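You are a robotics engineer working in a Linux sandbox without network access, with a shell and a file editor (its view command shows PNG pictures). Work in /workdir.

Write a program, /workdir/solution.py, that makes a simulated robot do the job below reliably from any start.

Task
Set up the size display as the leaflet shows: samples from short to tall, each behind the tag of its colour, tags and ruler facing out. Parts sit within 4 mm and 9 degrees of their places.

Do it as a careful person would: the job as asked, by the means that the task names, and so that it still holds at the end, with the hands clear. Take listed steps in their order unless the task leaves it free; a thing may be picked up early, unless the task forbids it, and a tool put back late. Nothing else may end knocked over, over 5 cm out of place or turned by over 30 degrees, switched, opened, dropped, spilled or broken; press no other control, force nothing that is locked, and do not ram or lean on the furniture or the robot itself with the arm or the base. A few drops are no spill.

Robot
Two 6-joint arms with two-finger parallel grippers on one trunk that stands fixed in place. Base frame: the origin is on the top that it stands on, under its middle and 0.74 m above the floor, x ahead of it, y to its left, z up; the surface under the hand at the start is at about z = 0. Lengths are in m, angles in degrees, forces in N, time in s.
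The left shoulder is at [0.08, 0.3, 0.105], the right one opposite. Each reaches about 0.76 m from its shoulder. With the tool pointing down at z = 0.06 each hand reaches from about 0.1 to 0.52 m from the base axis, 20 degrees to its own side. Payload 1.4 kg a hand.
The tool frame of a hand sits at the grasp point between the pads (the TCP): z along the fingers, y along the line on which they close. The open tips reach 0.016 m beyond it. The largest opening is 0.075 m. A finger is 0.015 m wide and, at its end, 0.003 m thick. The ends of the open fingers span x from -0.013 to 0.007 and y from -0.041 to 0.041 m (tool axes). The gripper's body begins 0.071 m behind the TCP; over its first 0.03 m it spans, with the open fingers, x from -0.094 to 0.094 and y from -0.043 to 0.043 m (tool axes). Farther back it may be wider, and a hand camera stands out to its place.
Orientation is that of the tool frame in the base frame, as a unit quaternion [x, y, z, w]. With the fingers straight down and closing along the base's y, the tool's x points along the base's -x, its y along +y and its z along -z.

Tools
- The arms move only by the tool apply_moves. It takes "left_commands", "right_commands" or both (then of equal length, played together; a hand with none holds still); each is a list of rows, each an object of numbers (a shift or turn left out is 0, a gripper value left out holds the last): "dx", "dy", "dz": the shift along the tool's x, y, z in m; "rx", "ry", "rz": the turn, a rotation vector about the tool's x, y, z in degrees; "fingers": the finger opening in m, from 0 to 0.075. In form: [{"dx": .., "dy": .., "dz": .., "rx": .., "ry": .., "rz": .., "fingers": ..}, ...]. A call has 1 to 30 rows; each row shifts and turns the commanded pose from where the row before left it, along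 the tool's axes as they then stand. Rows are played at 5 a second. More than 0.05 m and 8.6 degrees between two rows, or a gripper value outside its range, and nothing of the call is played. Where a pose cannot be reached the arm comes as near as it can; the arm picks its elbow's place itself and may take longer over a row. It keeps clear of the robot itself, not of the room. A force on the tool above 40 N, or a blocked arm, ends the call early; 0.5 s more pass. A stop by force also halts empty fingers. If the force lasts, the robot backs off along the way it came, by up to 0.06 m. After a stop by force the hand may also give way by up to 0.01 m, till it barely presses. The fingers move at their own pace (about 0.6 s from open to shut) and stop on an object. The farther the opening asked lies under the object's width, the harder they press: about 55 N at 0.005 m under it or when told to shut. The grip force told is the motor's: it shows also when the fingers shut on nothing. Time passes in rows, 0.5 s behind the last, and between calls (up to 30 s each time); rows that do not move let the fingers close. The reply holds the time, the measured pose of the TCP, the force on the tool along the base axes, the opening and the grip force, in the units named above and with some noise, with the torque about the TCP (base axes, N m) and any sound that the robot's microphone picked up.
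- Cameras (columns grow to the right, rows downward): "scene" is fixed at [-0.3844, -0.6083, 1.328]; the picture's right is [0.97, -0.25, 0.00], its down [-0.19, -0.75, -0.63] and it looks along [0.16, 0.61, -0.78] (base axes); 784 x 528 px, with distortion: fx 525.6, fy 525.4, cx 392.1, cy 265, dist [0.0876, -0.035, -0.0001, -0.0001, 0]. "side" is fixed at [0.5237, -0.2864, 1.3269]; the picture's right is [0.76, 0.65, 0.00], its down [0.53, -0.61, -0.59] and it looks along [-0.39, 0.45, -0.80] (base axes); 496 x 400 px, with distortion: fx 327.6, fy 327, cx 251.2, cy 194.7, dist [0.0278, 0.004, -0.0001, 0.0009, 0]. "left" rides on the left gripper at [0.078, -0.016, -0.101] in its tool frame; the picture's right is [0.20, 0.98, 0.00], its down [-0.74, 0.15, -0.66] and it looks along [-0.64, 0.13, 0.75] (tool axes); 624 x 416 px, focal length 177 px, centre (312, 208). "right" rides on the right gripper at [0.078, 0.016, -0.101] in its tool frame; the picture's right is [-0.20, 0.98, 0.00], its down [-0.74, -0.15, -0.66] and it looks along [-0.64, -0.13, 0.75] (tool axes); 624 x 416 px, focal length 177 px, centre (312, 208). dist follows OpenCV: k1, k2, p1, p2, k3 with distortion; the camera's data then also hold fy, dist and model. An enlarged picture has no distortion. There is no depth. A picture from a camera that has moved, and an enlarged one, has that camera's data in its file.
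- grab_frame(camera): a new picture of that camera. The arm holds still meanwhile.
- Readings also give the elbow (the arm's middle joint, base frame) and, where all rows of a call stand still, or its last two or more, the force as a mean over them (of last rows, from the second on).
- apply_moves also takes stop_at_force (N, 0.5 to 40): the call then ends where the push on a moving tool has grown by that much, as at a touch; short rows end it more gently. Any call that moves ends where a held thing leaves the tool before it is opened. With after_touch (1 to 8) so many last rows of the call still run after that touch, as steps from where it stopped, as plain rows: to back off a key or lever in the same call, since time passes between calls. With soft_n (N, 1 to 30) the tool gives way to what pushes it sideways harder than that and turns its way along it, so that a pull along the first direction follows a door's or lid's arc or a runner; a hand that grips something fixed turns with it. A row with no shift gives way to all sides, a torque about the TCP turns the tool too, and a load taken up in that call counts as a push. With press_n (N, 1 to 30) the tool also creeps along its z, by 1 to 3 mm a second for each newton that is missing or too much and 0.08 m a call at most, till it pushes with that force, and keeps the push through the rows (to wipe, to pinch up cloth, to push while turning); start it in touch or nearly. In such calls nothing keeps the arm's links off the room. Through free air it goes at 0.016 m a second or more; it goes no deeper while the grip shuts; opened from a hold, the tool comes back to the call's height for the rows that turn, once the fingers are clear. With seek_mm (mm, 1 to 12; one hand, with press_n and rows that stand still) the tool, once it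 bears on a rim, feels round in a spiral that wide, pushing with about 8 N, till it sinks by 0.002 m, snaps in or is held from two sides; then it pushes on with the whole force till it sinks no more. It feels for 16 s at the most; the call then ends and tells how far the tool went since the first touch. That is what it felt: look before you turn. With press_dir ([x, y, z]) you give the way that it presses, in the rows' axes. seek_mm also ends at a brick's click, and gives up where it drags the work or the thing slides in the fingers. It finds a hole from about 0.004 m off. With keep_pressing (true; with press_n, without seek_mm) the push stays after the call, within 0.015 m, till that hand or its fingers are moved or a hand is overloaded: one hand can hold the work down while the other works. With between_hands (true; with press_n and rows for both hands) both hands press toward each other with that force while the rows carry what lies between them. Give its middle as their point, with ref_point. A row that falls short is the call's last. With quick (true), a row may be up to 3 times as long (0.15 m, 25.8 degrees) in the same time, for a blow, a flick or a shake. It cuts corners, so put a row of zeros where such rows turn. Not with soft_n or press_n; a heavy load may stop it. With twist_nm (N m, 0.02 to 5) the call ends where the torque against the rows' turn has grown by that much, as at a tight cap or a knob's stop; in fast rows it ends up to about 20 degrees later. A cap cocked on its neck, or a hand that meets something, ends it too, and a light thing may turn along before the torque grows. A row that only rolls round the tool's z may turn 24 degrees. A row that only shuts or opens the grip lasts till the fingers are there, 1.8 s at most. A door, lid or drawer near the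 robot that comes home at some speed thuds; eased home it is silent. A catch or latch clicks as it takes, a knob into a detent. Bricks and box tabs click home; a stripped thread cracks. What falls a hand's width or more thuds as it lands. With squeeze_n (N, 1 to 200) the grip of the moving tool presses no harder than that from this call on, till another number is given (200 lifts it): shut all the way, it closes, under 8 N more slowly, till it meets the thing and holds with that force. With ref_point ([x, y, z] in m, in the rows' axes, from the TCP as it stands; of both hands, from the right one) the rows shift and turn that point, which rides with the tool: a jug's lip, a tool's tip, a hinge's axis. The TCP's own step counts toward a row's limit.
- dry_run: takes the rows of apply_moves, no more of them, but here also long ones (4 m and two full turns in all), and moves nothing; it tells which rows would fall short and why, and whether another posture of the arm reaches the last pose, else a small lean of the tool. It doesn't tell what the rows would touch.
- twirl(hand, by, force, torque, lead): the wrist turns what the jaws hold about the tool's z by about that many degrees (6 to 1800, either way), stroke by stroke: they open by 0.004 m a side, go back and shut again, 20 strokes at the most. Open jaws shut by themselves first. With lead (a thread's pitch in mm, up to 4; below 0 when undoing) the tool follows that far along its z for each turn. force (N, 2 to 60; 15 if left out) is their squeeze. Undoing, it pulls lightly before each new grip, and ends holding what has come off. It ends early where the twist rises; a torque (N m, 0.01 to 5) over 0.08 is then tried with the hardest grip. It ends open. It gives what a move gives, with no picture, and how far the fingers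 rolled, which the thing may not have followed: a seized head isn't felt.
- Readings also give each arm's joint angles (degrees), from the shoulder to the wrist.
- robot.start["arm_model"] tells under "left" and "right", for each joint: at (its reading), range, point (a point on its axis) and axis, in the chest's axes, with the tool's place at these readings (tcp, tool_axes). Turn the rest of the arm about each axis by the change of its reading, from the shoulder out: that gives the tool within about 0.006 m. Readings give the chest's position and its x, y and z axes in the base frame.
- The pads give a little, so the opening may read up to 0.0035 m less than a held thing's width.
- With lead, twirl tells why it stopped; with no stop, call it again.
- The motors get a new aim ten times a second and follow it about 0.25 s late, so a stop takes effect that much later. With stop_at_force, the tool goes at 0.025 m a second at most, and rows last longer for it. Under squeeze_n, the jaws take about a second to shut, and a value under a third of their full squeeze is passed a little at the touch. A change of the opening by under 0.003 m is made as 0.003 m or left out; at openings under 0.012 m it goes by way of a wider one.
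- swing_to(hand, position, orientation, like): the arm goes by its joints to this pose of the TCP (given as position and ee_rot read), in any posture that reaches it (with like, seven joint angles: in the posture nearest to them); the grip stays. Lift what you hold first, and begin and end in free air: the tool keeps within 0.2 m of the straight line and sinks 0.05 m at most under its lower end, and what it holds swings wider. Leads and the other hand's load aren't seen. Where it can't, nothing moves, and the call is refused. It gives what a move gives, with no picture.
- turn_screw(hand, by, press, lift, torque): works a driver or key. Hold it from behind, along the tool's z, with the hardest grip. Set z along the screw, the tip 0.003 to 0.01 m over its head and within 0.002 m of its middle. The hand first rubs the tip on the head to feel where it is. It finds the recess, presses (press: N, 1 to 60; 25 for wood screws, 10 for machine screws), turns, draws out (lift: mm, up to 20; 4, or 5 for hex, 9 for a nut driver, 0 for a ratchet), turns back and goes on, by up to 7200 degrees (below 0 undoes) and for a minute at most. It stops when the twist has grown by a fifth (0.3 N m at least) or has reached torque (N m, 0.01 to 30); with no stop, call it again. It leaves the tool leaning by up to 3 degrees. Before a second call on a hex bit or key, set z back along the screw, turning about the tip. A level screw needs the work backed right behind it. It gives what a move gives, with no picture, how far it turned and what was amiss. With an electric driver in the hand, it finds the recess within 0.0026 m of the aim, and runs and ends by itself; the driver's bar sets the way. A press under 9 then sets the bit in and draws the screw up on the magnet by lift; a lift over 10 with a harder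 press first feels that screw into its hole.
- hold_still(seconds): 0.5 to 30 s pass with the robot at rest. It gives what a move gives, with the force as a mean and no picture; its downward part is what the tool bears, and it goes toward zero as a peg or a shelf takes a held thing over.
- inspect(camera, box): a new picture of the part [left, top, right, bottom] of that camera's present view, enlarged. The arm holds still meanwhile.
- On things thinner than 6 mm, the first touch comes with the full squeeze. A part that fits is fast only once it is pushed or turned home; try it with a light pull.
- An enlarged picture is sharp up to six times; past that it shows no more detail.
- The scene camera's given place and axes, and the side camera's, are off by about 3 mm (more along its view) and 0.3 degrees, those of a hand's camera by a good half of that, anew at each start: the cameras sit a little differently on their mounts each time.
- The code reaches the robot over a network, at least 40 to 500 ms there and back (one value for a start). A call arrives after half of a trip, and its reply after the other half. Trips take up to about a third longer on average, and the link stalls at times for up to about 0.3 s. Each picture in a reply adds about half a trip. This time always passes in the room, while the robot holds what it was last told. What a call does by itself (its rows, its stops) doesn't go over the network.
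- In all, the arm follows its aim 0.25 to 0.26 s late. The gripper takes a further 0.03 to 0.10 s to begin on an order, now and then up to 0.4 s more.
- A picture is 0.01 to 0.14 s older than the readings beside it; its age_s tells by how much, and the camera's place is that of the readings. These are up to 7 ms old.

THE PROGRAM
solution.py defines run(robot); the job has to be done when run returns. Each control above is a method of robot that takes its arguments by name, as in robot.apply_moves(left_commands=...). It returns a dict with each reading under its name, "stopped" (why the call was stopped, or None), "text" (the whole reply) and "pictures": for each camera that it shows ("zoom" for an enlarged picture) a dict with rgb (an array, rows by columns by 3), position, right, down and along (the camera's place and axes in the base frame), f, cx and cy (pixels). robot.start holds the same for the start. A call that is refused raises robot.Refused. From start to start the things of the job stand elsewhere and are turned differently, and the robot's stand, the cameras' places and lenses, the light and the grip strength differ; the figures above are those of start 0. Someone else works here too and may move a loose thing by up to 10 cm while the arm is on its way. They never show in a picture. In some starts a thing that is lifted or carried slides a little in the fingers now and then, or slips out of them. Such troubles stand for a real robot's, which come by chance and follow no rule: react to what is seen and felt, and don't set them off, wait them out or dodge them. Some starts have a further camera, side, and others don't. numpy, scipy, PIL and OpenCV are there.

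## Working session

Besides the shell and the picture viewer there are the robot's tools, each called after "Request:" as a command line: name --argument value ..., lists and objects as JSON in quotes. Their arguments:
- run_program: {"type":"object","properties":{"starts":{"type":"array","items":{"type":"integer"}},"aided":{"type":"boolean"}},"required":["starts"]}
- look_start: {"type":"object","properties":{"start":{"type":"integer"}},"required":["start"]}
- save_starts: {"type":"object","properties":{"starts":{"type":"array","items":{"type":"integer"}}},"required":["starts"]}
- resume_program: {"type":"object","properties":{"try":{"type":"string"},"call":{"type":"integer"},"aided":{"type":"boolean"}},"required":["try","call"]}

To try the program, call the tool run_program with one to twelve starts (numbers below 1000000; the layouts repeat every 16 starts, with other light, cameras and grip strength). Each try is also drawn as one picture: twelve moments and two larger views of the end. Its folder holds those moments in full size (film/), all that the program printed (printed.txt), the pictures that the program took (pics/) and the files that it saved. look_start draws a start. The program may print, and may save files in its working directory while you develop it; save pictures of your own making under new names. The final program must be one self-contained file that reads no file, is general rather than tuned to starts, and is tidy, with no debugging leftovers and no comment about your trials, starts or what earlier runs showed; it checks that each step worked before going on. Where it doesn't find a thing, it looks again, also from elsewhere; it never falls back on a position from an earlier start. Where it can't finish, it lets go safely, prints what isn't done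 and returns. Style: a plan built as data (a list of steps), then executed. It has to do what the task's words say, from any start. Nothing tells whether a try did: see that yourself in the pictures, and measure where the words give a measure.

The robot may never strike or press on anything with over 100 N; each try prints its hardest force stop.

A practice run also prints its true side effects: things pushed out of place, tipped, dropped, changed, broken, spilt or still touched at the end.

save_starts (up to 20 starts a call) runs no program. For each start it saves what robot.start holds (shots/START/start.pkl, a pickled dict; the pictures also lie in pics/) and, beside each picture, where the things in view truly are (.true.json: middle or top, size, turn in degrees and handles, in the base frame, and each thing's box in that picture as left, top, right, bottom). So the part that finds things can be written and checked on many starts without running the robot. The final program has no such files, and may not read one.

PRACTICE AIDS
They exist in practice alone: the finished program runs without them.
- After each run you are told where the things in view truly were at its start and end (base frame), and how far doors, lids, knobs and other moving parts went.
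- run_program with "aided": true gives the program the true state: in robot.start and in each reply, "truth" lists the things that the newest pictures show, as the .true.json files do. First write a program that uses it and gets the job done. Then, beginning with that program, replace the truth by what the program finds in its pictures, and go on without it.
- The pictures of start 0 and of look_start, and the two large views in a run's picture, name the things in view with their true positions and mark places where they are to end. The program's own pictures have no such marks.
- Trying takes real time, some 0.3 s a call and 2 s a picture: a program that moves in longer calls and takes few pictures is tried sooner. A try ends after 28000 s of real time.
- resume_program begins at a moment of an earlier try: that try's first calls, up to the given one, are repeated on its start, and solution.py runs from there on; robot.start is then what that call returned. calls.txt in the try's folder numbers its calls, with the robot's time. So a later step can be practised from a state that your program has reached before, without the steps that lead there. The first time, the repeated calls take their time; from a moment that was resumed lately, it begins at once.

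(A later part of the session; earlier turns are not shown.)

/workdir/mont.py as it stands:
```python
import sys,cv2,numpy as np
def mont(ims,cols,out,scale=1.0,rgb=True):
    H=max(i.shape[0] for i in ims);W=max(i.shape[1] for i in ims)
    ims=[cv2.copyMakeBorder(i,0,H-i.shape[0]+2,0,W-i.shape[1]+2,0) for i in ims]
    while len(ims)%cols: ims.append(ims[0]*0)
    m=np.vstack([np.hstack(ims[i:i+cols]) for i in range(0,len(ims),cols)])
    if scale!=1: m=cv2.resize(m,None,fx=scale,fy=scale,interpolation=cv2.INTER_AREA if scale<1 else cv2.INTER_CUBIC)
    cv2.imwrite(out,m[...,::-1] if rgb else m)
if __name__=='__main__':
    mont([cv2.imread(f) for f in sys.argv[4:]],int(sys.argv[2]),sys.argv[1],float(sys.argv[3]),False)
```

```bash
cd /workdir; cat src/55_scene.py src/60_planner.py
```

```text
# ---------------------------------------------------------------- the scene

FOOTPRINTS = [Thing("arm's foot", Shape([Block(74, 204, 0, 12, DARK)]), shift(0.06, 0.3 * side)) for side in SIDES.values()]
FOOTPRINTS.append(Thing("mast's foot", Shape([Rod(62, 0, 70, DARK)]), np.eye(4)))
CLUTTER_CELL = 2 * CELL


class Scene:
    """Where the things of the job are, and how far each point is from everything else on the bench."""

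    def __init__(self, arms, views, board):
        self.arms = arms
        self.board = Thing("display board", BOARD, board)
        self.things = [self.board]
        self.parts = {}
        wide = [view for view in views if view.f < 200]
        self.things += find_leaflets(wide, self.things)
        self.find_rack(views)
        self.find_loose_parts(views)
        self.map_clutter(wide)

    def add(self, name, shape, pose):
        self.things.append(Thing(name, shape, pose))
        self.parts[name] = self.things[-1]

    def others(self, *things):
        return [thing for thing in self.things if thing not in things]

    def move(self, thing, pose):
        """Give a thing a new pose, along with whatever stands in it."""
        for other in self.others(thing):
            if other.shape.holds and thing.distance(other.pose[:3, 3] + UP * 3 * MM) < 0:
                self.move(other, pose @ inv(thing.pose) @ other.pose)
        thing.pose = pose

    def depth_of(self, part):
        """How deep a part stands in whatever holds it."""
        foot = part.pose[:3, 3] + UP * 3 * MM
        return max([thing.pose[Z, 3] + thing.shape.height - part.pose[Z, 3]
                    for thing in self.others(part) if thing.distance(foot) < 0], default=0.0)

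    def find_rack(self, views):
        """The rack, with the ruler and the tags in it."""
        lit = BROWN | RED | PURPLE | YELLOW | ORANGE | TEAL | BLUE
        top = GRID + UP * RACK.height
        image = np.minimum(votes(views, top, lit), 3 * ndimage.uniform_filter(votes(views, top, BROWN), 7))
        rack = settle(RACK, views, best_oblong(image, RACK), self.things, yaw=2 * DEG)
        if rack.support < 0.4:
            return
        self.rack = Thing("tag rack", RACK, rack.pose)
        self.things.append(self.rack)

        def likeness(shape, pose):
            x, z = np.meshgrid(np.linspace(-13, 13, 5), np.linspace(0.55, 0.98, 6) * shape.height / MM)
            return votes(views, apply(pose, np.stack([x, 0 * x, z], -1).reshape(-1, 3) * MM), shape.colour).mean()

        ends = [rack.pose @ turn(Z, yaw) for yaw in (0, np.pi)]
        self.rack.pose = max(ends, key=lambda end: likeness(RULER, end @ shift(RULER_PLACE * MM, 0, 4 * MM)))
        self.add("ruler", RULER, self.rack.pose @ shift(RULER_PLACE * MM, 0, 4 * MM))
        slots = [self.rack.pose @ shift(x * MM, 0, 12 * MM) for x in PLACES]
        scores = np.array([[likeness(shape, slot) for slot in slots] for shape in TAGS.values()])
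        for (name, shape), k in zip(TAGS.items(), linear_sum_assignment(-scores)[1]):
            self.add(f"{name} tag", shape, slots[k])
        print("  tags", scores.max(1).round(2), np.sort(scores, 1)[:, -2].round(2), round(rack.support, 2))

    def find_loose_parts(self, views):
        free = np.min([thing.distance(GRID + UP * 0.005) for thing in self.things + FOOTPRINTS], axis=0) > 5 * MM
        near = norm(GRID - self.board.pose[:3, 3]) < 0.38
        tray = settle(TRAY, views, best_oblong(votes(views, GRID + UP * TRAY.height, BROWN) * (free & near), TRAY),
                      self.things, yaw=2 * DEG)
        in_tray = np.zeros_like(free)
        if tray.support > 0.4:
            self.things.append(Thing("tray", TRAY, tray.pose))
            in_tray = self.things[-1].distance(GRID + UP * 0.01) < 0
        print("  tray", round(tray.support, 2))
        for name, shape in SAMPLES.items():
            fits = search(shape, views, np.eye(4), self.things, free & ~in_tray, 4)
            fits += search(shape, views, shift(z=5 * MM), self.things, in_tray, 1)
            fits.sort(key=merit, reverse=True)
            print("  ", name, [round(merit(f), 2) for f in fits])
            if fits and merit(fits[0]) > 0.4:
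                self.add(name, shape, fits[0].pose)
        fits = search(PLINTH, views, np.eye(4), self.things, free, 14)
        print("   plinths", [round(merit(f), 2) for f in fits])
        for k, seen in enumerate(fits[:5]):
            if merit(seen) > 0.4:
                self.add(f"plinth {k + 1}", PLINTH, seen.pose)

    def map_clutter(self, views):
        """Whatever else stands about: space counts as taken up to where rays to the bare bench pass."""
        ground = GRID[::2, ::2]
        known = np.min([thing.distance(ground + UP * 0.005) for thing in self.things + FOOTPRINTS], axis=0) < 14 * MM
        backdrop = np.full(known.shape, WOOD)
        for leaflet in (thing for thing in self.things if thing.shape is LEAFLET):
            local = apply(inv(leaflet.pose @ inv(LEAFLET_LEAN)), ground)
            known |= (np.abs(local[..., X]) < 0.225) & (local[..., Y] > -0.02) & (local[..., Y] < 0.2)
            backdrop[(np.abs(local[..., X]) < 0.225) & (np.abs(local[..., Y]) < 0.08)] |= PRINT
        taken = np.zeros(ground.shape[:2] + (50,), bool)
        column = ~known & (ground[..., X] > -0.03)
        for level in range(27):
            agree, asked = tally(views, ground[column] + UP * level * CLUTTER_CELL, backdrop[column])
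            column[column] = agree < np.clip(0.2 * asked, 0.9, 1.9)
            taken[..., level] = column
        taken &= ndimage.binary_opening(taken[..., 0], np.ones((2, 2)))[..., None]
        self.heights = taken.sum(-1) * CLUTTER_CELL
        self.clutter = (ndimage.distance_transform_edt(~taken) - 0.5).astype(np.float32) * CLUTTER_CELL

    def clutter_distance(self, points):
        cells = np.moveaxis((points - GRID[0, 0]) / CLUTTER_CELL, -1, 0)
        return ndimage.map_coordinates(self.clutter, cells, order=1, mode="nearest")
# ---------------------------------------------------------------- keeping clear

# Balls (x, y, z, radius) that cover the upper arm, the forearm and the wrist, each in its own frame.
ARM_BALLS = [np.array(balls) * MM for balls in (
    [(x, 0, z, 29) for z in range(60, 280, 30) for x in (-8, 16)],
    [(0, 0, 0, 40), (25, 0, 35, 36)] + [(x, 0, 60, 34) for x in range(55, 250, 32)],
    [(0, 0, 0, 38), (0, 0, -74, 34), (38, 0, -74, 35), (25, 0, -35, 32)])]
# For a finger: z, some x, the radius, and how far the middle lies behind the pad (mm).
FINGER_BALLS = [(13, (1, 6), 3, 1.5), (3, (-9, -2, 5), 3.5, 2), (-9, (-19, -6, 5), 4.5, 3), (-22, (-30, -12, 3), 7, 6),
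                (-37, (-46, -28, -12, 2), 10, 9), (-58, (-86, -65, -44, -23, -2), 14, 13)]
BODY_BALLS = ([(x, y, -80, 17) for x in (-80, -55, -30, -5) for y in (-30, 0, 30)]
              + [(-44, 0, z, 36) for z in (-115, -150, -185)])
CAMERA_BALLS = [(15, -3, -115, 14), (40, -8, -115, 15), (60, -13, -113, 15), (80, -18, -112, 22)]     # left hand
UPPER_ARM = Shape([Block(78, 52, 0, 264, 0)])
FOREARM = Shape([Block(320, 70, -40, 100, 0)])
SHOULDER = Shape([Block(102, 42, -105, 43, 0)])
FIXTURES = [Thing("mast", Shape([Rod(30, 0, 900, 0), Rod(55, 0, 100, 0)]))] + [
    Thing("arm's foot", Shape([Block(90, 230, 0, 30, 0)]), shift(0.06, 0.3 * side)) for side in SIDES.values()]
FIXTURES[0].pose = np.eye(4)
LEAST_GAP, TRAVEL_GAP = 2 * MM, 22 * MM
JOINT_REACH = np.array([0.35, 0.35, 0.3, 0.22, 0.17, 0.1])      # how far a turn of each joint moves the hand
RANDOM = np.random.default_rng(0)


def joint_distance(a, b):
    return norm((a - b) * JOINT_REACH)


def nearest_ways(ways, targets):
    """For each target, the way whose last stop is nearest to it, and that stop."""
    stops = np.array([way[-1] for way in ways])
    nearest = joint_distance(targets[:, None], stops).argmin(1)
    return [ways[k] for k in nearest], stops[nearest]


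def hand_balls(side, opening):
    fingers = [(x, s * (opening / 2 / MM + behind), z, radius)
               for z, xs, radius, behind in FINGER_BALLS for x in xs for s in (-1, 1)]
    return np.vstack([fingers, BODY_BALLS, np.multiply(CAMERA_BALLS, [1, side, 1, 1])]) * MM


class Room:
    """The space in which an arm moves, with its fingers at some opening and perhaps a load in them."""

    def __init__(self, scene, arm, opening, load=None, ignore=()):
        self.scene, self.arm, self.opening = scene, arm, opening
        self.hand = hand_balls(arm.side, opening)
        if load is not None:
            self.hand = np.vstack([self.hand, np.pad(load, ((0, 0), (0, 1)))])
        self.things = scene.others(*ignore)
        for other in (other for other in scene.arms if other is not arm):
            upper, fore, _, tool = other.true_links(other.read)
            self.things += [Thing("arm", UPPER_ARM, upper, 15 * MM), Thing("arm", FOREARM, fore @ shift(0.12), 15 * MM),
                            Thing("arm", Shape([Block(220, 100, -250, 20, 0)]), tool, 15 * MM),
                            Thing("arm", Shape([Rod(70, -105, 45, 0)]), other.foot, 15 * MM)]

    def gaps(self, q):
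        """For each joint position, the gaps to the bench, the clutter, the robot itself and each thing."""
        groups = ARM_BALLS + [self.hand]
        centres = np.concatenate([apply(frame, balls[:, :3]) for frame, balls in zip(self.arm.true_links(q), groups)], 1)
        radii = np.concatenate([balls[:, 3] for balls in groups])
        gaps = [(centres[..., Z] - radii).min(1), (self.scene.clutter_distance(centres) - radii).min(1),
                np.minimum(self.own_gap(q), self.own_gap(q + self.arm.error[OFFSET]))]
        for thing in self.things:
            corners = apply(thing.pose, thing.shape.corners)
            middle = corners.mean(0)
            near = norm(centres - middle) < norm(corners - middle).max() + 0.08
            gap = np.ones(near.shape)
            if near.any():
                gap[near] = thing.distance(centres[near])
            gaps.append((gap - radii).min(1) - thing.berth)
        return np.stack(gaps, -1)

    def own_gap(self, q):
        """The shapes of the robot are drawn with room to spare, so the hand may enter them a little."""
        upper, _, _, tool = links(q)
        frames = [(UPPER_ARM, upper @ shift(0.004)), (SHOULDER, turn(Z, q[:, 0]) @ shift(0.016))]
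        frames += [(thing.shape, inv(self.arm.foot) @ thing.pose) for thing in FIXTURES]
        return 5 * MM + np.min([(shape.distance(apply(inv(frame) @ tool, self.hand[:, :3])) - self.hand[:, 3]).min(1)
                                for shape, frame in frames], axis=0)

    def risk(self, q):
        """A cost that grows as gaps narrow and joints near their ends; infinite where the arm can't be."""
        flat = q.reshape(-1, 6)
        cost = np.full(len(flat), np.inf)
        reached = np.isfinite(flat).all(-1)
        if reached.any():
            gaps = self.gaps(flat[reached])
            ends = np.exp(-np.minimum(flat - LOWEST, HIGHEST - flat)[reached] / (3 * DEG)).sum(-1)
            cost[reached] = np.where(gaps.min(-1) > LEAST_GAP, np.exp(-np.maximum(gaps, 0) / (6 * MM)).sum(-1) + ends, np.inf)
        return cost.reshape(q.shape[:-1])

    def route(self, goal):
        """Joint positions that lead to the goal. Trees of random steps grow from both ends till they meet."""
        ends = np.array([self.arm.read, goal])
        tips, tight = self.arm.tool(ends)[:, :3, 3], self.gaps(ends).min(-1) - 1.5 * MM

        def progress(a, b):
            """How much of each step from a to b is clear; only near the ends may the gaps be narrow."""
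            counts = (joint_distance(a, b) / (9 * MM)).astype(int) + 2
            step, t = np.repeat(np.arange(len(a)), counts), np.concatenate([np.arange(1, n + 1) / n for n in counts])
            q = a[step] + t[:, None] * (b - a)[step]
            away = norm(self.arm.tool(q)[:, None, :3, 3] - tips)
            blocked = self.gaps(q).min(-1) < np.minimum(TRAVEL_GAP, (tight + 0.15 * away).min(-1))
            share = np.ones(len(a))
            np.minimum.at(share, step[blocked], (t - 1 / counts[step])[blocked])
            return share

        def shortened(way):
            first, second = np.triu_indices(len(way), 1)
            cost = np.zeros((len(way),) * 2)
            cost[first, second] = (joint_distance(way[first], way[second]) + 0.02) * (
                (progress(way[first], way[second]) == 1) | (second == first + 1))
            before, kept = dijkstra(cost, indices=0, return_predecessors=True)[1], [len(way) - 1]
            while kept[0]:
                kept.insert(0, before[kept[0]])
            return way[kept]

        if progress(ends[:1], ends[1:])[0] == 1:
            return ends[1:]
        trees = [[ends[:1]], [ends[1:]]]      # each entry is the way from the tree's end to one of its tips
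        for attempt in range(40):
            own, other = trees[attempt % 2], trees[1 - attempt % 2]
            targets = ends[0] + np.clip(RANDOM.uniform(-0.3, 1.3, (30, 1)), 0, 1) * (goal - ends[0])
            targets += RANDOM.normal(size=(30, 6)) * min(0.03 + 0.008 * attempt, 0.2) / JOINT_REACH
            targets = np.clip(targets, LOWEST + 2 * DEG, HIGHEST - 2 * DEG)
            ways, starts = nearest_ways(own, targets)
            share = progress(starts, targets)
            grown = [np.vstack([way, start + t * (0.8 if t < 1 else 1) * (target - start)])
                     for way, start, target, t in zip(ways, starts, targets, share) if t > 0]
            if not grown:
                continue
            own += grown
            reached = np.array([way[-1] for way in grown])
            ways, starts = nearest_ways(other, reached)
            joined = [np.vstack([a, b[::-1]]) for a, b, t in zip(grown, ways, progress(reached, starts)) if t == 1]
            if joined:
                way = shortened(min(joined, key=lambda way: joint_distance(way[:-1], way[1:]).sum())[::1 - attempt % 2 * 2])
                return shortened(np.insert(way, range(1, len(way)), (way[:-1] + way[1:]) / 2, axis=0))[1:]
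        raise Failed(f"the {self.arm.hand} arm has no clear way")

    def go(self, goal, pace=1.0):
        if np.isnan(goal).any():
            raise Failed(f"the {self.arm.hand} arm cannot reach")
        return self.arm.travel(self.route(goal), pace)

    def vantage(self, points, near, far, used=()):
        """A roomy joint position, unlike the used ones, from which the camera has a slanting view of the points."""
        middle, count = points.mean(0), 3000
        spots = middle + RANDOM.uniform([-far, -far, 0.05], [far, far, 0.22], (count, 3))
        q = self.arm.solve(standing(*spots.T[:2], RANDOM.uniform(-np.pi, np.pi, count), spots[:, Z])
                           @ turn(Y, RANDOM.uniform(-55, 35, count) * DEG) @ TOOL_DOWN)
        q = q[np.isfinite(q).all(-1)]
        cameras = self.arm.tool(q) @ self.arm.mount()
        rays = middle - cameras[:, :3, 3]
        slant, ahead = np.arccos(-unit(rays)[:, Z]), np.sum(unit(rays) * cameras[:, :3, Z], -1)
        q = q[(norm(rays) > near) & (norm(rays) < far) & (slant > 25 * DEG) & (slant < 58 * DEG) & (ahead > 0.75)][:120]
        best = (0.0, None)
        for position in q[self.gaps(q).min(-1) > 30 * MM] if len(q) else ():
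            view = View(self.arm, q=position)
            seen = view.inside(view.project(points), 10) & ~view.hidden(points, self.things)
            fresh = min([joint_distance(position, other) for other in used] + [0.3])
            best = max(best, (seen.mean() ** 2 * fresh, position), key=lambda pair: pair[0])
        return best[1]


def line(tool, way, count=5):
    """Tool frames from this one on along a straight way."""
    return shift(*np.linspace(np.zeros(3), way, count).T) @ tool


# ---------------------------------------------------------------- choosing a grip

PAD = shift(z=6 * MM)       # the middle of the pads' touch, in the tool's frame
TIP = np.array([(0, 0, 16), (8, 0, 16), (-13, 0, 3)]) * MM
SPARE = 16 * MM             # how much wider than a part the fingers open
HOVER = 16 * MM             # how high over its holder a part comes and goes


@dataclass
class Seat:
    """Where a part's foot is to rest, and how deep that lies in its holder."""
    holder: Thing
    local: np.ndarray
    depth: float

    @property
    def pose(self):
        return self.holder.pose @ self.local


@dataclass
class Grip:
    arm: Arm
    tool: np.ndarray        # the tool's frame in the part's
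    width: float
    cost: float = 0.0


def variants(shape):
    """The turns about its axis that leave a part looking the same."""
    count = shape.turns or 24
    return turn(Z, np.arange(count) * 2 * np.pi / count)


@cache
def grips_of(shape):
    """Tool frames for holding a part, the part's width between the pads for each, and how awkward it is."""
    yaws = np.arange(0, 360, 90) if shape.turns == 1 else [0]
    rows = []
    for height, yaw, tilt in itertools.product(shape.holds, yaws, range(-80, 81, 8)):
        tool = turn(Z, yaw * DEG) @ turn(Y, -tilt * DEG) @ TOOL_DOWN @ inv(PAD)
        tool[Z, 3] += height * MM - apply(tool, TIP)[:, Z].min()
        width = 2 * (0.1 - shape.distance(apply(tool @ PAD, [0, 0.1, 0])))
        by_edges = shape.turns == 1 and yaw % 180 == 90
        balls = hand_balls(1, width + SPARE)
        if (shape.distance(apply(tool, balls[:, :3])) - balls[:, 3]).min() > 5 * MM:
            rows.append((tool, round(width, 4), (tilt / 70) ** 2 + 0.5 * by_edges))
    return [np.array(column) for column in zip(*rows)]


def way_out(scene, arm, part, pose, tool, width):
    """The risk of the best straight way for the open hand to leave a part at this pose, and that way."""
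    room, best = Room(scene, arm, width + SPARE, ignore=[part]), (np.inf, None)
    part = Thing(part.name, part.shape, pose)
    room.things.append(part)
    shut = hand_balls(arm.side, 0.0)
    across = unit(tool[:3, X] * [1, 1, 0])
    for way in (-tool[:3, Z], UP, unit(UP + across), unit(UP - across), across, -across):
        for length in (0.03, 0.045, 0.06, 0.08):
            if (part.distance(apply(tool, shut[:, :3]) + way * length) - shut[:, 3]).min() > 12 * MM:
                risks = room.risk(arm.solve(line(tool, way * length)))
                best = min(best, (risks.mean() + 2 * risks[-1] + 3 * length, way * length), key=lambda pair: pair[0])
                break
    return best


def station_costs(scene, arm, part, pose, depth, tools, widths):
    """What it costs to hold a part at this pose and to lift it from there, for each grip and variant."""
    frames = pose @ variants(part.shape) @ tools[:, None]
    q = arm.solve(np.stack([frames, shift(z=depth + HOVER) @ frames]))
    q[:, ~np.isfinite(q).all((0, -1))] = np.nan
    costs = np.zeros(frames.shape[:2])
    for width in np.unique(widths):
        alike = widths == width
        costs[alike] = Room(scene, arm, width + SPARE, ignore=[part]).risk(q[:, alike]).sum(0)
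    view = (frames @ arm.mount())[..., :3, 3] - pose[:3, 3]
    slant = np.arccos(unit(view)[..., Z])
    return costs + (np.maximum(slant - 55 * DEG, 0) / (20 * DEG)) ** 2 + (np.maximum(20 * DEG - slant, 0) / (30 * DEG)) ** 2


def choose_grip(scene, part, start, end):
    """The best grip for carrying a part from one station (a pose and a depth) to another, or None."""
    tools, widths, awkward = grips_of(part.shape)
    options = []
    for arm in scene.arms:
        first, last = (station_costs(scene, arm, part, *station, tools, widths) for station in (start, end))
        costs = first + (last.min(1) + awkward)[:, None]
        for k, variant in zip(*np.unravel_index(np.argsort(costs, None)[:40], costs.shape)):
            options.append((costs[k, variant], arm, k, variant, last[k].argmin()))
    grips = []
    for cost, arm, k, *turned in sorted(options, key=lambda option: option[0]):
        if np.isinf(cost) or len(grips) == 5:
            break
        held = variants(part.shape)[turned] @ tools[k]
        for (pose, _), tool in zip((start, end), held):
            cost += way_out(scene, arm, part, pose, pose @ tool, widths[k])[0]
        if np.isfinite(cost):
            grips.append(Grip(arm, held[0], widths[k], cost))
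    return min(grips, key=lambda grip: grip.cost, default=None)
```

```bash
cd /workdir; cat src/70_worker.py dev/exp2.py dev/hook.py dev/load.py
```

```text
# ---------------------------------------------------------------- the skills

POCKET_DEPTH, HOLE_DEPTH, RULER_DEPTH, TAG_DEPTH = 8 * MM, 18 * MM, 20 * MM, 12 * MM
SQUEEZE = 25      # N


def raised(yaw, side=0.0, roll=0.0):
    """Joint positions with the hand drawn in, high above everything on the bench."""
    return np.array([yaw, -30, 90, 85, side, roll]) * DEG


def around(thing, room):
    """The corners of a box round a thing."""
    return np.vstack([apply(thing.pose, thing.shape.corners) + room * np.array(way) for way in np.vstack([np.eye(3), -np.eye(3)])])


class Worker:
    def __init__(self, robot):
        self.arms = [Arm(robot, hand) for hand in SIDES]
        self.scene, self.views = None, []

    def survey(self):
        """Sweep the bench with both cameras, learn the arms' errors from the board, and find the things."""
        for arm in self.arms:
            up = arm.solve(shift(z=0.03) @ arm.tool())
            arm.travel([up if np.isfinite(up).all() else arm.read, raised(arm.read[0] / DEG)], fingers=0.012)
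        for arm in self.arms:
            views = []
            for way in (1, -1):
                for yaw in range(-80, 101, 30)[::way]:
                    arm.travel([raised(yaw * arm.side, -15 * way * arm.side, 90 * way * arm.side)])
                    views.append(look(arm))
                    views += [View(arm, arm.robot.inspect(camera=arm.hand, box=[left, 0, left + 312, 208])["pictures"]["zoom"])
                              for left in (0, 312)]
            arm.travel([raised(60 * arm.side)])
            arm.gains = whiteness([view.rgb for view in views[::3]])
            self.views += views
        self.scene = Scene(self.arms, self.views, find_board(self.views))

    def calibrate(self):
        """Look at the board from postures like those of the work, and set the arms' errors and the scene right."""
        board = self.scene.board
        top = apply(board.pose, [row[0] for row in BOARD.rims[::5]])
        for arm in self.arms:
            room, used = Room(self.scene, arm, arm.opening), []
            for _ in range(7):
                q = room.vantage(top, 0.17, 0.3, used)
                if q is not None:
                    room.go(q)
                    used.append(q)
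                    self.views.append(look(arm, around(board, 0.01)))
            self.park(arm)
        pose = calibrate(self.views, board.pose, 10 * MM, things=self.scene.others(board))
        self.scene = Scene(self.arms, self.views, calibrate(self.views, pose, 4 * MM, things=self.scene.others(board)))

    def park(self, arm):
        if joint_distance(arm.read, raised(60 * arm.side)) > 0.02:
            Room(self.scene, arm, arm.opening).go(raised(60 * arm.side))

    def relocate(self, thing, view, reach=10 * MM):
        """Correct the pose of a resting thing by a near view; gives how far it was off."""
        seen = fit(thing.shape, [view], thing.pose,
                   sliding(thing.pose, reach, 6 * DEG if thing.shape.turns else 1e-4, 3 * MM, 0.4 * DEG),
                   self.scene.others(thing), reach)
        print("   see", thing.name, round(seen.support, 2), seen.count, (untwist(inv(thing.pose) @ seen.pose) / [MM, MM, MM, DEG, DEG, DEG]).round(1))
        if merit(seen) < 0.2:
            raise Failed(f"the {thing.name} is not where it was")
        off = norm(seen.pose[:3, 3] - thing.pose[:3, 3])
        self.scene.move(thing, seen.pose)
        return off

    def measure_grip(self, part, grip, view, things=()):
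        """Correct how the part sits in the hand."""
        held = inv(grip.tool)
        spread = spread_in(held, [3 * MM, 2 * MM, 3 * MM, 0.6 * DEG, 1.5 * DEG, 0.8 * DEG])
        seen = fit(part.shape, [view], view.tool @ held, spread, things, 6 * MM)
        print("   held", round(seen.support, 2), seen.count, (untwist(inv(view.tool) @ seen.pose @ grip.tool) / [MM, MM, MM, DEG, DEG, DEG]).round(1))
        if merit(seen) < 0.2:
            raise Failed(f"the {part.name} is not in the hand")
        grip.tool = inv(seen.pose) @ view.tool

    def take(self, part, grip):
        arm, opening = grip.arm, grip.width + SPARE
        for other in self.arms:
            if other is not arm:
                self.park(other)
        if arm.opening > opening:
            arm.set_fingers(opening)
        for _ in range(3):
            tool = part.pose @ grip.tool
            way = way_out(self.scene, arm, part, part.pose, tool, grip.width)[1]
            if way is None:
                raise Failed(f"no room to take the {part.name}")
            Room(self.scene, arm, arm.opening).go(arm.solve(shift(*way) @ tool))
            if arm.opening < opening:
                arm.set_fingers(opening)
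            if self.relocate(part, look(arm, around(part, 0.025))) < 7 * MM:
                break
        tool, depth = part.pose @ grip.tool, self.scene.depth_of(part)
        arm.glide(shift(*way * 0.75) @ tool)
        arm.glide(tool)
        print("   land", (untwist(inv(tool) @ arm.tool()) / [MM, MM, MM, DEG, DEG, DEG]).round(1))
        arm.set_fingers(0, squeeze_n=SQUEEZE)
        print("   width", arm.width, grip.width)
        if abs(arm.width - grip.width + 1.5 * MM) > 4 * MM:
            raise Failed(f"the fingers did not close on the {part.name}")
        arm.glide(shift(z=depth + HOVER) @ arm.tool(arm.read))
        part.pose = arm.tool() @ inv(grip.tool)
        self.measure_grip(part, grip, look(arm, around(part, 0.012)), self.scene.others(part))

    def bring(self, part, grip, seat):
        """Carry the part to above its seat; gives the seat turned the way that suits the arm."""
        arm = grip.arm
        costs = station_costs(self.scene, arm, part, seat.pose, seat.depth, grip.tool[None], np.array([grip.width]))[0]
        seat = Seat(seat.holder, seat.local @ variants(part.shape)[costs.argmin()], seat.depth)
        room = Room(self.scene, arm, grip.width, apply(inv(grip.tool), part.shape.skin), [part])
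        room.go(arm.solve(shift(z=seat.depth + HOVER) @ seat.pose @ grip.tool))
        return seat

    def sight(self, part, grip, seat, room):
        """Measure the seat's holder and the part in the hand in one picture."""
        arm = grip.arm
        part.pose = arm.tool() @ inv(grip.tool)
        view = look(arm, np.vstack([around(part, 0.008), around(Thing("seat", PLINTH, seat.pose), room)]))
        self.measure_grip(part, grip, view, self.scene.others(part))
        part.pose = view.tool @ inv(grip.tool)
        self.relocate(seat.holder, view, 6 * MM)
        part.pose = view.tool @ inv(grip.tool)

    def release(self, part, grip):
        arm = grip.arm
        part.pose = arm.tool() @ inv(grip.tool)
        arm.play([arm.read, arm.read])
        arm.set_fingers(grip.width + SPARE)
        tool = arm.tool(arm.read)
        way = way_out(self.scene, arm, part, part.pose, shift(z=2 * MM) @ tool, grip.width)[1]
        arm.glide(shift(*UP * 0.03 if way is None else way) @ tool, 0.05)
U=np.array([MM]*3+[DEG]*3)
def rim(seat): return shift(z=seat.depth)@seat.pose
def off(grip,seat): return untwist(inv(rim(seat))@grip.arm.tool()@inv(grip.tool))/U
def creep(a,tool,point,tol=.4*MM,n=6):
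    goal=a.solve(tool)
    for i in range(n):
        if norm(apply(a.tool(),point)-apply(tool,point))<tol: break
        err=goal-a.read;s=np.sign(err)*(np.abs(err)>.04*DEG);lag=a.aim-a.read
        lag=np.where(s*lag<.6*FRICTION,np.where(s==0,lag,s*.6*FRICTION),lag)
        aim=a.read+lag+err*np.abs(s);a.play([(a.aim+aim)/2,aim,aim]);print('      creep',(apply(a.tool(),point)-apply(tool,point))/MM,(a.read-goal)/DEG*10,(a.aim-a.read)/DEG*10)
def seek(W,grip,seat):
    a=grip.arm;R=rim(seat)
    a.glide(R@shift(z=.001)@grip.tool,.008);print('      pre',off(grip,seat))
    r=a.play([a.aim]*2,press_n=8,seek_mm=4,press_dir=[float(v) for v in a.tool()[:3,:3].T@-UP]);print('     ',r['clock'],[ (k,v) for k,v in r.items() if not k.startswith(('left_','right_','chest')) and k not in('text','truth','pictures','clock') and 'joints allow' not in k],r[a.hand+'_ft_force'])
    a.aim=a.read.copy();print('      post',off(grip,seat));r=a.play([a.aim]*3);print('      post',off(grip,seat),r[a.hand+'_ft_force'])
def resync(a):
    T=a.foot@links(a.read)[-1];a.robot.swing_to(hand=a.hand,position=[float(v) for v in T[:3,3]],orientation=[float(v) for v in Rotation.from_matrix(T[:3,:3]).as_quat()]);a.aim=a.read.copy();a.play([a.aim])
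def drag(W,grip,seat):
    a=grip.arm;R=rim(seat);foot=inv(grip.tool)[:3,3]
    creep(a,R@shift(z=.002)@grip.tool,foot,.7*MM,4)
    down=a.solve(R@shift(z=-.0025)@grip.tool)-a.solve(R@shift(z=.002)@grip.tool);down=down*(np.abs(down)>.05*DEG);goal=a.read+down
    aim=np.where(down==0,a.aim,goal+np.sign(down)*FRICTION*.9);a.play([*np.linspace(a.aim,aim,5)[1:],aim]);leash=2*MM
    for i in range(14):
        o=off(grip,seat);print('      drag',o,round(leash/MM,1))
        if o[2]<-2: return
        e=R[:3,:3]@np.r_[-o[:2],0]*MM
        J=((apply(a.tool(a.read+1e-6*np.eye(6)),[foot])[:,0]-apply(a.tool(a.read),foot))/1e-6).T
        dq=np.linalg.lstsq(J[:2,3:5],(e+leash*unit(e))[:2],rcond=None)[0];aim=a.aim.copy();aim[3:5]=a.read[3:5]+dq+FRICTION[3:5]*np.clip(dq/(.2*DEG),-1,1)
        if norm(e)<.6*MM or o[2]>.3: aim[:3]+=down[:3]*.2
        a.play([*np.linspace(a.aim,aim,4)[1:],aim]);went=(off(grip,seat)-o)[:2]@unit(-o[:2])*MM
        leash=np.clip(leash+(1.5*MM if went<.15*MM else .7*(norm(e)-went)),0,12*MM)
def dither(W,grip,seat):
    a=grip.arm;R=rim(seat);S=np.array([1,1,-1,1,-1,1]);q=a.solve(R@shift(z=.006)@grip.tool)
    a.play([q+S*FRICTION*A*(-1)**i for i,A in enumerate(np.linspace(2.2,1,10))]+[q,q]);bias=q-a.read;print('      pre',off(grip,seat))
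    for k in range(3):
        rows=[]
        for i,z in enumerate(np.r_[np.linspace(3 if k==0 else 0,-1,8),np.linspace(-1,-3,16)]):
            sg=S*(-1)**i*np.array([(-1)**(i//4),1,1,(-1)**(i//3),(-1)**(i//5),1]);rows.append(a.solve(R@shift(z=z*MM)@grip.tool)+bias+sg*FRICTION*np.array([1.3,1.2,1.2,2,2,1.5]))
        q=a.solve(R@shift(z=-.003)@grip.tool)+bias;a.play(rows+[q,q]);o=off(grip,seat);print('      dith',o)
        if o[2]<-2: return
def up(a,grip,seat): a.glide(shift(z=.008-off(grip,seat)[2]*MM)@a.tool(a.read))
def run(robot):
    W=Worker(robot);W.survey();keep=dict(W.scene.parts);W.calibrate();S=W.scene;B=S.board;P=S.parts
    for k,t in keep.items():
        if k not in P and t.shape is not PLINTH: print('lost',k);S.add(k,t.shape,t.pose)
    k=2;first=[t for t in P.values() if t.shape is PLINTH]
    steps=[(min(first,key=lambda t:abs(norm(t.pose[:2,3]-[.06,.3])-.33)),Seat(B,shift(PLACES[k]*MM,.02,.028-POCKET_DEPTH),POCKET_DEPTH)),
           (P['match case'],Seat(B,shift(PLACES[k]*MM,.02,.056-POCKET_DEPTH-HOLE_DEPTH),HOLE_DEPTH)),
           (P['ruler'],Seat(B,shift(-.135,.02,.028-RULER_DEPTH),RULER_DEPTH)),(P['match case tag'],Seat(B,shift(PLACES[k]*MM,-.04,.028-TAG_DEPTH),TAG_DEPTH))]
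    for part,seat in steps:
        grip=choose_grip(S,part,(part.pose,S.depth_of(part)),(seat.pose,seat.depth));print(part.name,grip and (grip.arm.hand,grip.width,round(lean(grip.tool@TOOL_DOWN)/DEG)))
        if grip is None: continue
        a=grip.arm;W.take(part,grip);seat=W.bring(part,grip,seat);W.sight(part,grip,seat,.05);res=''
        for n,f in enumerate([drag,dither,seek]*3+[drag,seek,dither,drag,seek]):
            a.glide(shift(z=seat.depth+.007)@seat.pose@grip.tool);W.sight(part,grip,seat,.03)
            f(W,grip,seat);o=off(grip,seat);print('  ==',f.__name__,o,'IN' if o[2]<-2 else 'out');res+=f.__name__[:2]+('+ ' if o[2]<-2 else '- ')
            if n>=8 and o[2]<-2: break
            up(a,grip,seat)
            if f is seek: a.glide(shift(z=.008)@a.tool(a.read));resync(a)
        _b.print(part.name,res)
        a.glide(shift(z=-.008)@seat.pose@grip.tool,.015);print('  home',off(grip,seat))
        W.release(part,grip);resync(a);W.relocate(part,look(a,around(part,.025)))
import pickle as _pickle, traceback as _tb, builtins as _b
_TR=[];_NOW=[0]
def print(*a): _TR.append('%d '%_NOW[0]+' '.join(map(str,a)))
class _Logger:
    def __init__(s, robot):
        s.r, s.start, s.Refused, s.log = robot, robot.start, robot.Refused, []
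        s.keep('start', {}, robot.start)
    def keep(s, name, kw, reply):
        r = {k: v for k, v in reply.items() if k != 'text' or name in ('dry_run',) or kw.get('press_n') or reply.get('stopped')}
        r['pictures'] = {c: {k: v for k, v in p.items() if k != 'rgb'} for c, p in reply.get('pictures', {}).items()}
        s.log.append((name, kw, r));_NOW[0]=len(s.log)-1
    def __getattr__(s, name):
        def call(**kw):
            try: reply = getattr(s.r, name)(**kw)
            except s.Refused as e:
                s.log.append((name, kw, dict(refused=str(e)))); raise
            s.keep(name, kw, reply); return reply
        return call
_fit=fit;NOTES=[];_FITS=[]
def fit(shape,views,pose,spread,things=(),reach=.008,slack=0.0,anchor=None):
    f=_fit(shape,views,pose,spread,things,reach,slack,anchor)
    import sys
    who=sys._getframe(1).f_code.co_name
    if len(views)==1 and who not in('calibrate','settle','<genexpr>','find_board'):
        v=views[0];nm=[k for k,s in ALLSHAPES.items() if s is shape]
        if nm: _FITS.append(dict(call=_NOW[0],who=who,shape=nm[0],start=pose,pose=f.pose,spread=spread,reach=reach,support=f.support,count=f.count,hand=v.arm.hand,q=v.q,pull=v.pull,width=v.width,error=v.arm.error.copy(),gains=v.arm.gains,
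            things=[([k for k,s in ALLSHAPES.items() if s is t.shape][0],t.pose) for t in things if t.shape in ALLSHAPES.values()]))
    return f
ALLSHAPES=dict(board=BOARD,rack=RACK,tray=TRAY,leaflet=LEAFLET,plinth=PLINTH,ruler=RULER,**SAMPLES,**{k+' tag':s for k,s in TAGS.items()})
_run = run
def run(robot):
    np.set_printoptions(precision=1,suppress=True,linewidth=170)
    L = _Logger(robot)
    try: _run(L)
    except Exception: print(_tb.format_exc()[-1500:]);_b.print(_tb.format_exc()[-200:])
    finally:
        _pickle.dump(L.log, open('log.pkl', 'wb')); _pickle.dump(NOTES, open('notes.pkl', 'wb')); _pickle.dump(_FITS, open('fits.pkl', 'wb')); open('trace.txt','w').write('\n'.join(_TR)+'\n')
import sys,glob,pickle,os; sys.path.insert(0,'/workdir')
from lib import *
from mont import mont
np.set_printoptions(precision=3,suppress=True,linewidth=170)
def load(d):
    L=pickle.load(open(d+'/log.pkl','rb'));files=sorted(f for f in glob.glob(d+'/pics/*.png') if not os.path.basename(f).startswith('000_'))
    files.sort(key=lambda f:int(os.path.basename(f).split('_')[0]));it=iter(files)
    for i,(n,kw,r) in enumerate(L):
        for c,p in r.get('pictures',{}).items():
            p['file']=f'{d}/pics/000_{c}.png' if i==0 else next(it)
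    return L
def rgb(p): return cv2.imread(p['file'])[...,::-1].copy()
def sdir(n): return glob.glob(f'/workdir/runs/01[01]_start{32+n}')[0]
def truth_of(L):
    out=[]
    for n,kw,r in L:
        for t in r.get('truth',[]) or []:
            if not any(o['name']==t['name'] and norm(np.subtract(o['centre'],t['centre']))<.01 for o in out): out.append(t)
    return out
def views_of(d):
    L=load(d)
    class R: start=L[0][2]
    arms={h:Arm(R,h) for h in SIDES};V=[];cmd={h:links(a.read)[-1] for h,a in arms.items()}
    for n,kw,r in L[1:]:
        if n=='apply_moves':
            for h,a in arms.items():
                for row in kw.get(h+'_commands',[]): cmd[h]=cmd[h]@twist([row.get(k,0)*u for k,u in zip(("dx","dy","dz","rx","ry","rz"),(1,1,1,DEG,DEG,DEG))])
                a.note(r);a.aim=joints_for(cmd[h])
        elif n in('grab_frame','inspect'):
            p=list(r['pictures'].values())[0];v=View(arms[kw['camera']],dict(p,rgb=rgb(p)));v.file=p['file'];V.append(v)
    for a in arms.values():
        W=[v.rgb for v in V if v.arm is a and v.f<200]
        if W: a.gains=whiteness(W)
    return arms,V,truth_of(L)
def draw(v,things,im=None,k=1):
    im=cv2.resize(v.rgb,None,fx=k,fy=k,interpolation=cv2.INTER_CUBIC) if im is None else im
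    for t in things:
        P=apply(t.pose,t.shape.edges(apply(inv(t.pose),v.camera[:3,3]))[0]);h=v.hidden(P,[o for o in things if o is not t])
        for p,hh in zip(v.project(P),h):
            if v.inside(p): cv2.circle(im,tuple(((p*k-.5)*16).astype(int)),12,(255,0,255) if not hh else (0,200,255),-1,cv2.LINE_AA,4)
    return im
ORDER=['pill capsule','monocular','penlight','key light','match case']
def scene(n):
    arms,V,T=views_of(sdir(n));E,B=pickle.load(open(f'/workdir/tmp/cal{n}.pkl','rb'))
    for h,a in arms.items(): a.error=E[h]
    for v in V: v.locate()
    tb=[t for t in T if t['name']=='display board'][0];G=B@inv(standing(*tb['centre'][:2],tb['yaw']*DEG))
    P=lambda t:G@standing(*t['centre'][:2],t['yaw']*DEG,t['foot_top_z'][0])
    th=[Thing('board',BOARD,B)];ru=[t for t in T if t['name']=='short ruler'][0];th.append(Thing('ruler',RULER,P(ru)))
    tags=sorted([t for t in T if t['name']=='size tag'],key=lambda t:-t['centre'][1])
    R=P(tags[0]);R=R@shift(.135-norm(np.subtract(tags[0]['centre'],ru['centre'])[:2]),0,-.012)
    for k,x in zip(ORDER,PLACES): th.append(Thing(k+' tag',TAGS[k],R@shift(x*MM,0,.012)))
    th.append(Thing('rack',RACK,R))
    for t in T:
        if t['name']=='plinth': th.append(Thing('plinth',PLINTH,P(t)))
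        if t['name'] in SAMPLES: th.append(Thing(t['name'],SAMPLES[t['name']],P(t)))
    return arms,V,th
def crop(v,shape,pose,things=(),size=240,slack=3):
    eye=v.camera[:3,3];P=apply(pose,shape.edges(apply(inv(pose),eye))[0]);uv=v.project(P);keep=v.inside(uv,4);keep[keep]=~v.hidden(P[keep],things)
    off,_=v.find_edges(shape,pose,slack,things);c=v.project(apply(pose,shape.corners));c=c[v.inside(c,-100)] if v.inside(c,-100).any() else c
    m=(c.max(0)+c.min(0))/2;k=size/(np.ptp(c,axis=0).max()*1.25+12);A=np.array([[k,0,size/2-k*(m[0]-.5)-.5],[0,k,size/2-k*(m[1]-.5)-.5]])
    im=cv2.warpAffine(v.rgb,A,(size,size),flags=cv2.INTER_CUBIC);im=(255*(im/255)**.7).astype(np.uint8)
    for p,o in zip(uv[keep],off): cv2.circle(im,tuple((((p-m)*k+size/2-.5)*16).astype(int)),18,(255,0,0) if np.isnan(o) else (0,255,0) if abs(o)<1.3 else (255,255,0),-1,cv2.LINE_AA,4)
    return im
def fake_scene(n):
    arms,V,th=scene(n);S=Scene.__new__(Scene);S.arms=list(arms.values());S.board=th[0];S.things=list(th)
    S.things+=[Thing('leaflet',LEAFLET,p,8*MM) for p in pickle.load(open(f'/workdir/tmp/leaf{n}.pkl','rb'))]
    pen=[t for t in th if t.name=='penlight'][0]
    W=[v for v in V if v.f<200]
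    tray=settle(TRAY,V,best_oblong(votes(V,GRID+UP*.02,BROWN)*(norm(GRID-pen.pose[:3,3])<.16)*(th[[t.name for t in th].index('rack')].distance(GRID)>.005),TRAY),S.things,yaw=2*DEG);S.things.append(Thing('tray',TRAY,tray.pose))
    S.map_clutter(W);return S,V
def moves(d,h='left'):
    L=load(d)
    class R: start=L[0][2]
    a=Arm(R,h);cmd=links(a.read)[-1];out=[]
    for i,(nm,kw,r) in enumerate(L):
        if nm=='apply_moves' and h+'_commands' in kw and 'refused' not in r:
            A=[joints_for(cmd)]
            for row in kw[h+'_commands']: cmd=cmd@twist([row.get(k,0)*u for k,u in zip(("dx","dy","dz","rx","ry","rz"),(1,1,1,DEG,DEG,DEG))]);A.append(joints_for(cmd))
            q0=a.read;a.note(r);out.append(dict(i=i,aims=np.array(A),q0=q0,q=a.read,kw=kw,r=r))
            if r['stopped'] or any('out of reach' in k for k in r): cmd=links(a.read)[-1]
    return out
ALLSHAPES=dict(board=BOARD,rack=RACK,tray=TRAY,leaflet=LEAFLET,plinth=PLINTH,ruler=RULER,**SAMPLES,**{k+' tag':s for k,s in TAGS.items()})
def fits(d):
    L=load(d);F=pickle.load(open(d+'/fits.pkl','rb'))
    class R: start=L[0][2]
    for f in F:
        def mk(f=f):
            a=Arm(R,f['hand']);a.error=f['error'];a.gains=f['gains'];a.read=f['q'];a.aim=f['q']+f['pull'];a.width=f['width']
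            k=f['call']
            while not L[k][2].get('pictures'): k-=1
            p=list(L[k][2]['pictures'].values())[0];return View(a,dict(p,rgb=rgb(p))),ALLSHAPES[f['shape']],[Thing(n,ALLSHAPES[n],P) for n,P in f['things']]
        f['make']=mk
    return F
def show_fit(f,pose=None,k=1):
    v,shape,things=f['make']();pose=f['pose'] if pose is None else pose;eye=v.camera[:3,3];P=apply(pose,shape.edges(apply(inv(pose),eye))[0]);uv=v.project(P);keep=v.inside(uv,4);keep[keep]=~v.hidden(P[keep],things)
    off,_=v.find_edges(shape,pose,4,things);im=(255*(cv2.resize(v.rgb,None,fx=k,fy=k)/255)**.7).astype(np.uint8)
    for p,o in zip(uv[keep],off): cv2.circle(im,tuple(((p*k-.5)*16).astype(int)),28,(255,0,0) if np.isnan(o) else (0,255,0) if abs(o)<1.3 else (255,255,0),-1,cv2.LINE_AA,4)
    cv2.putText(im,'%d %s %.2f %d'%(f['call'],f['shape'],f['support'],f['count']),(5,20),0,.7,(255,0,255),2);return im
```

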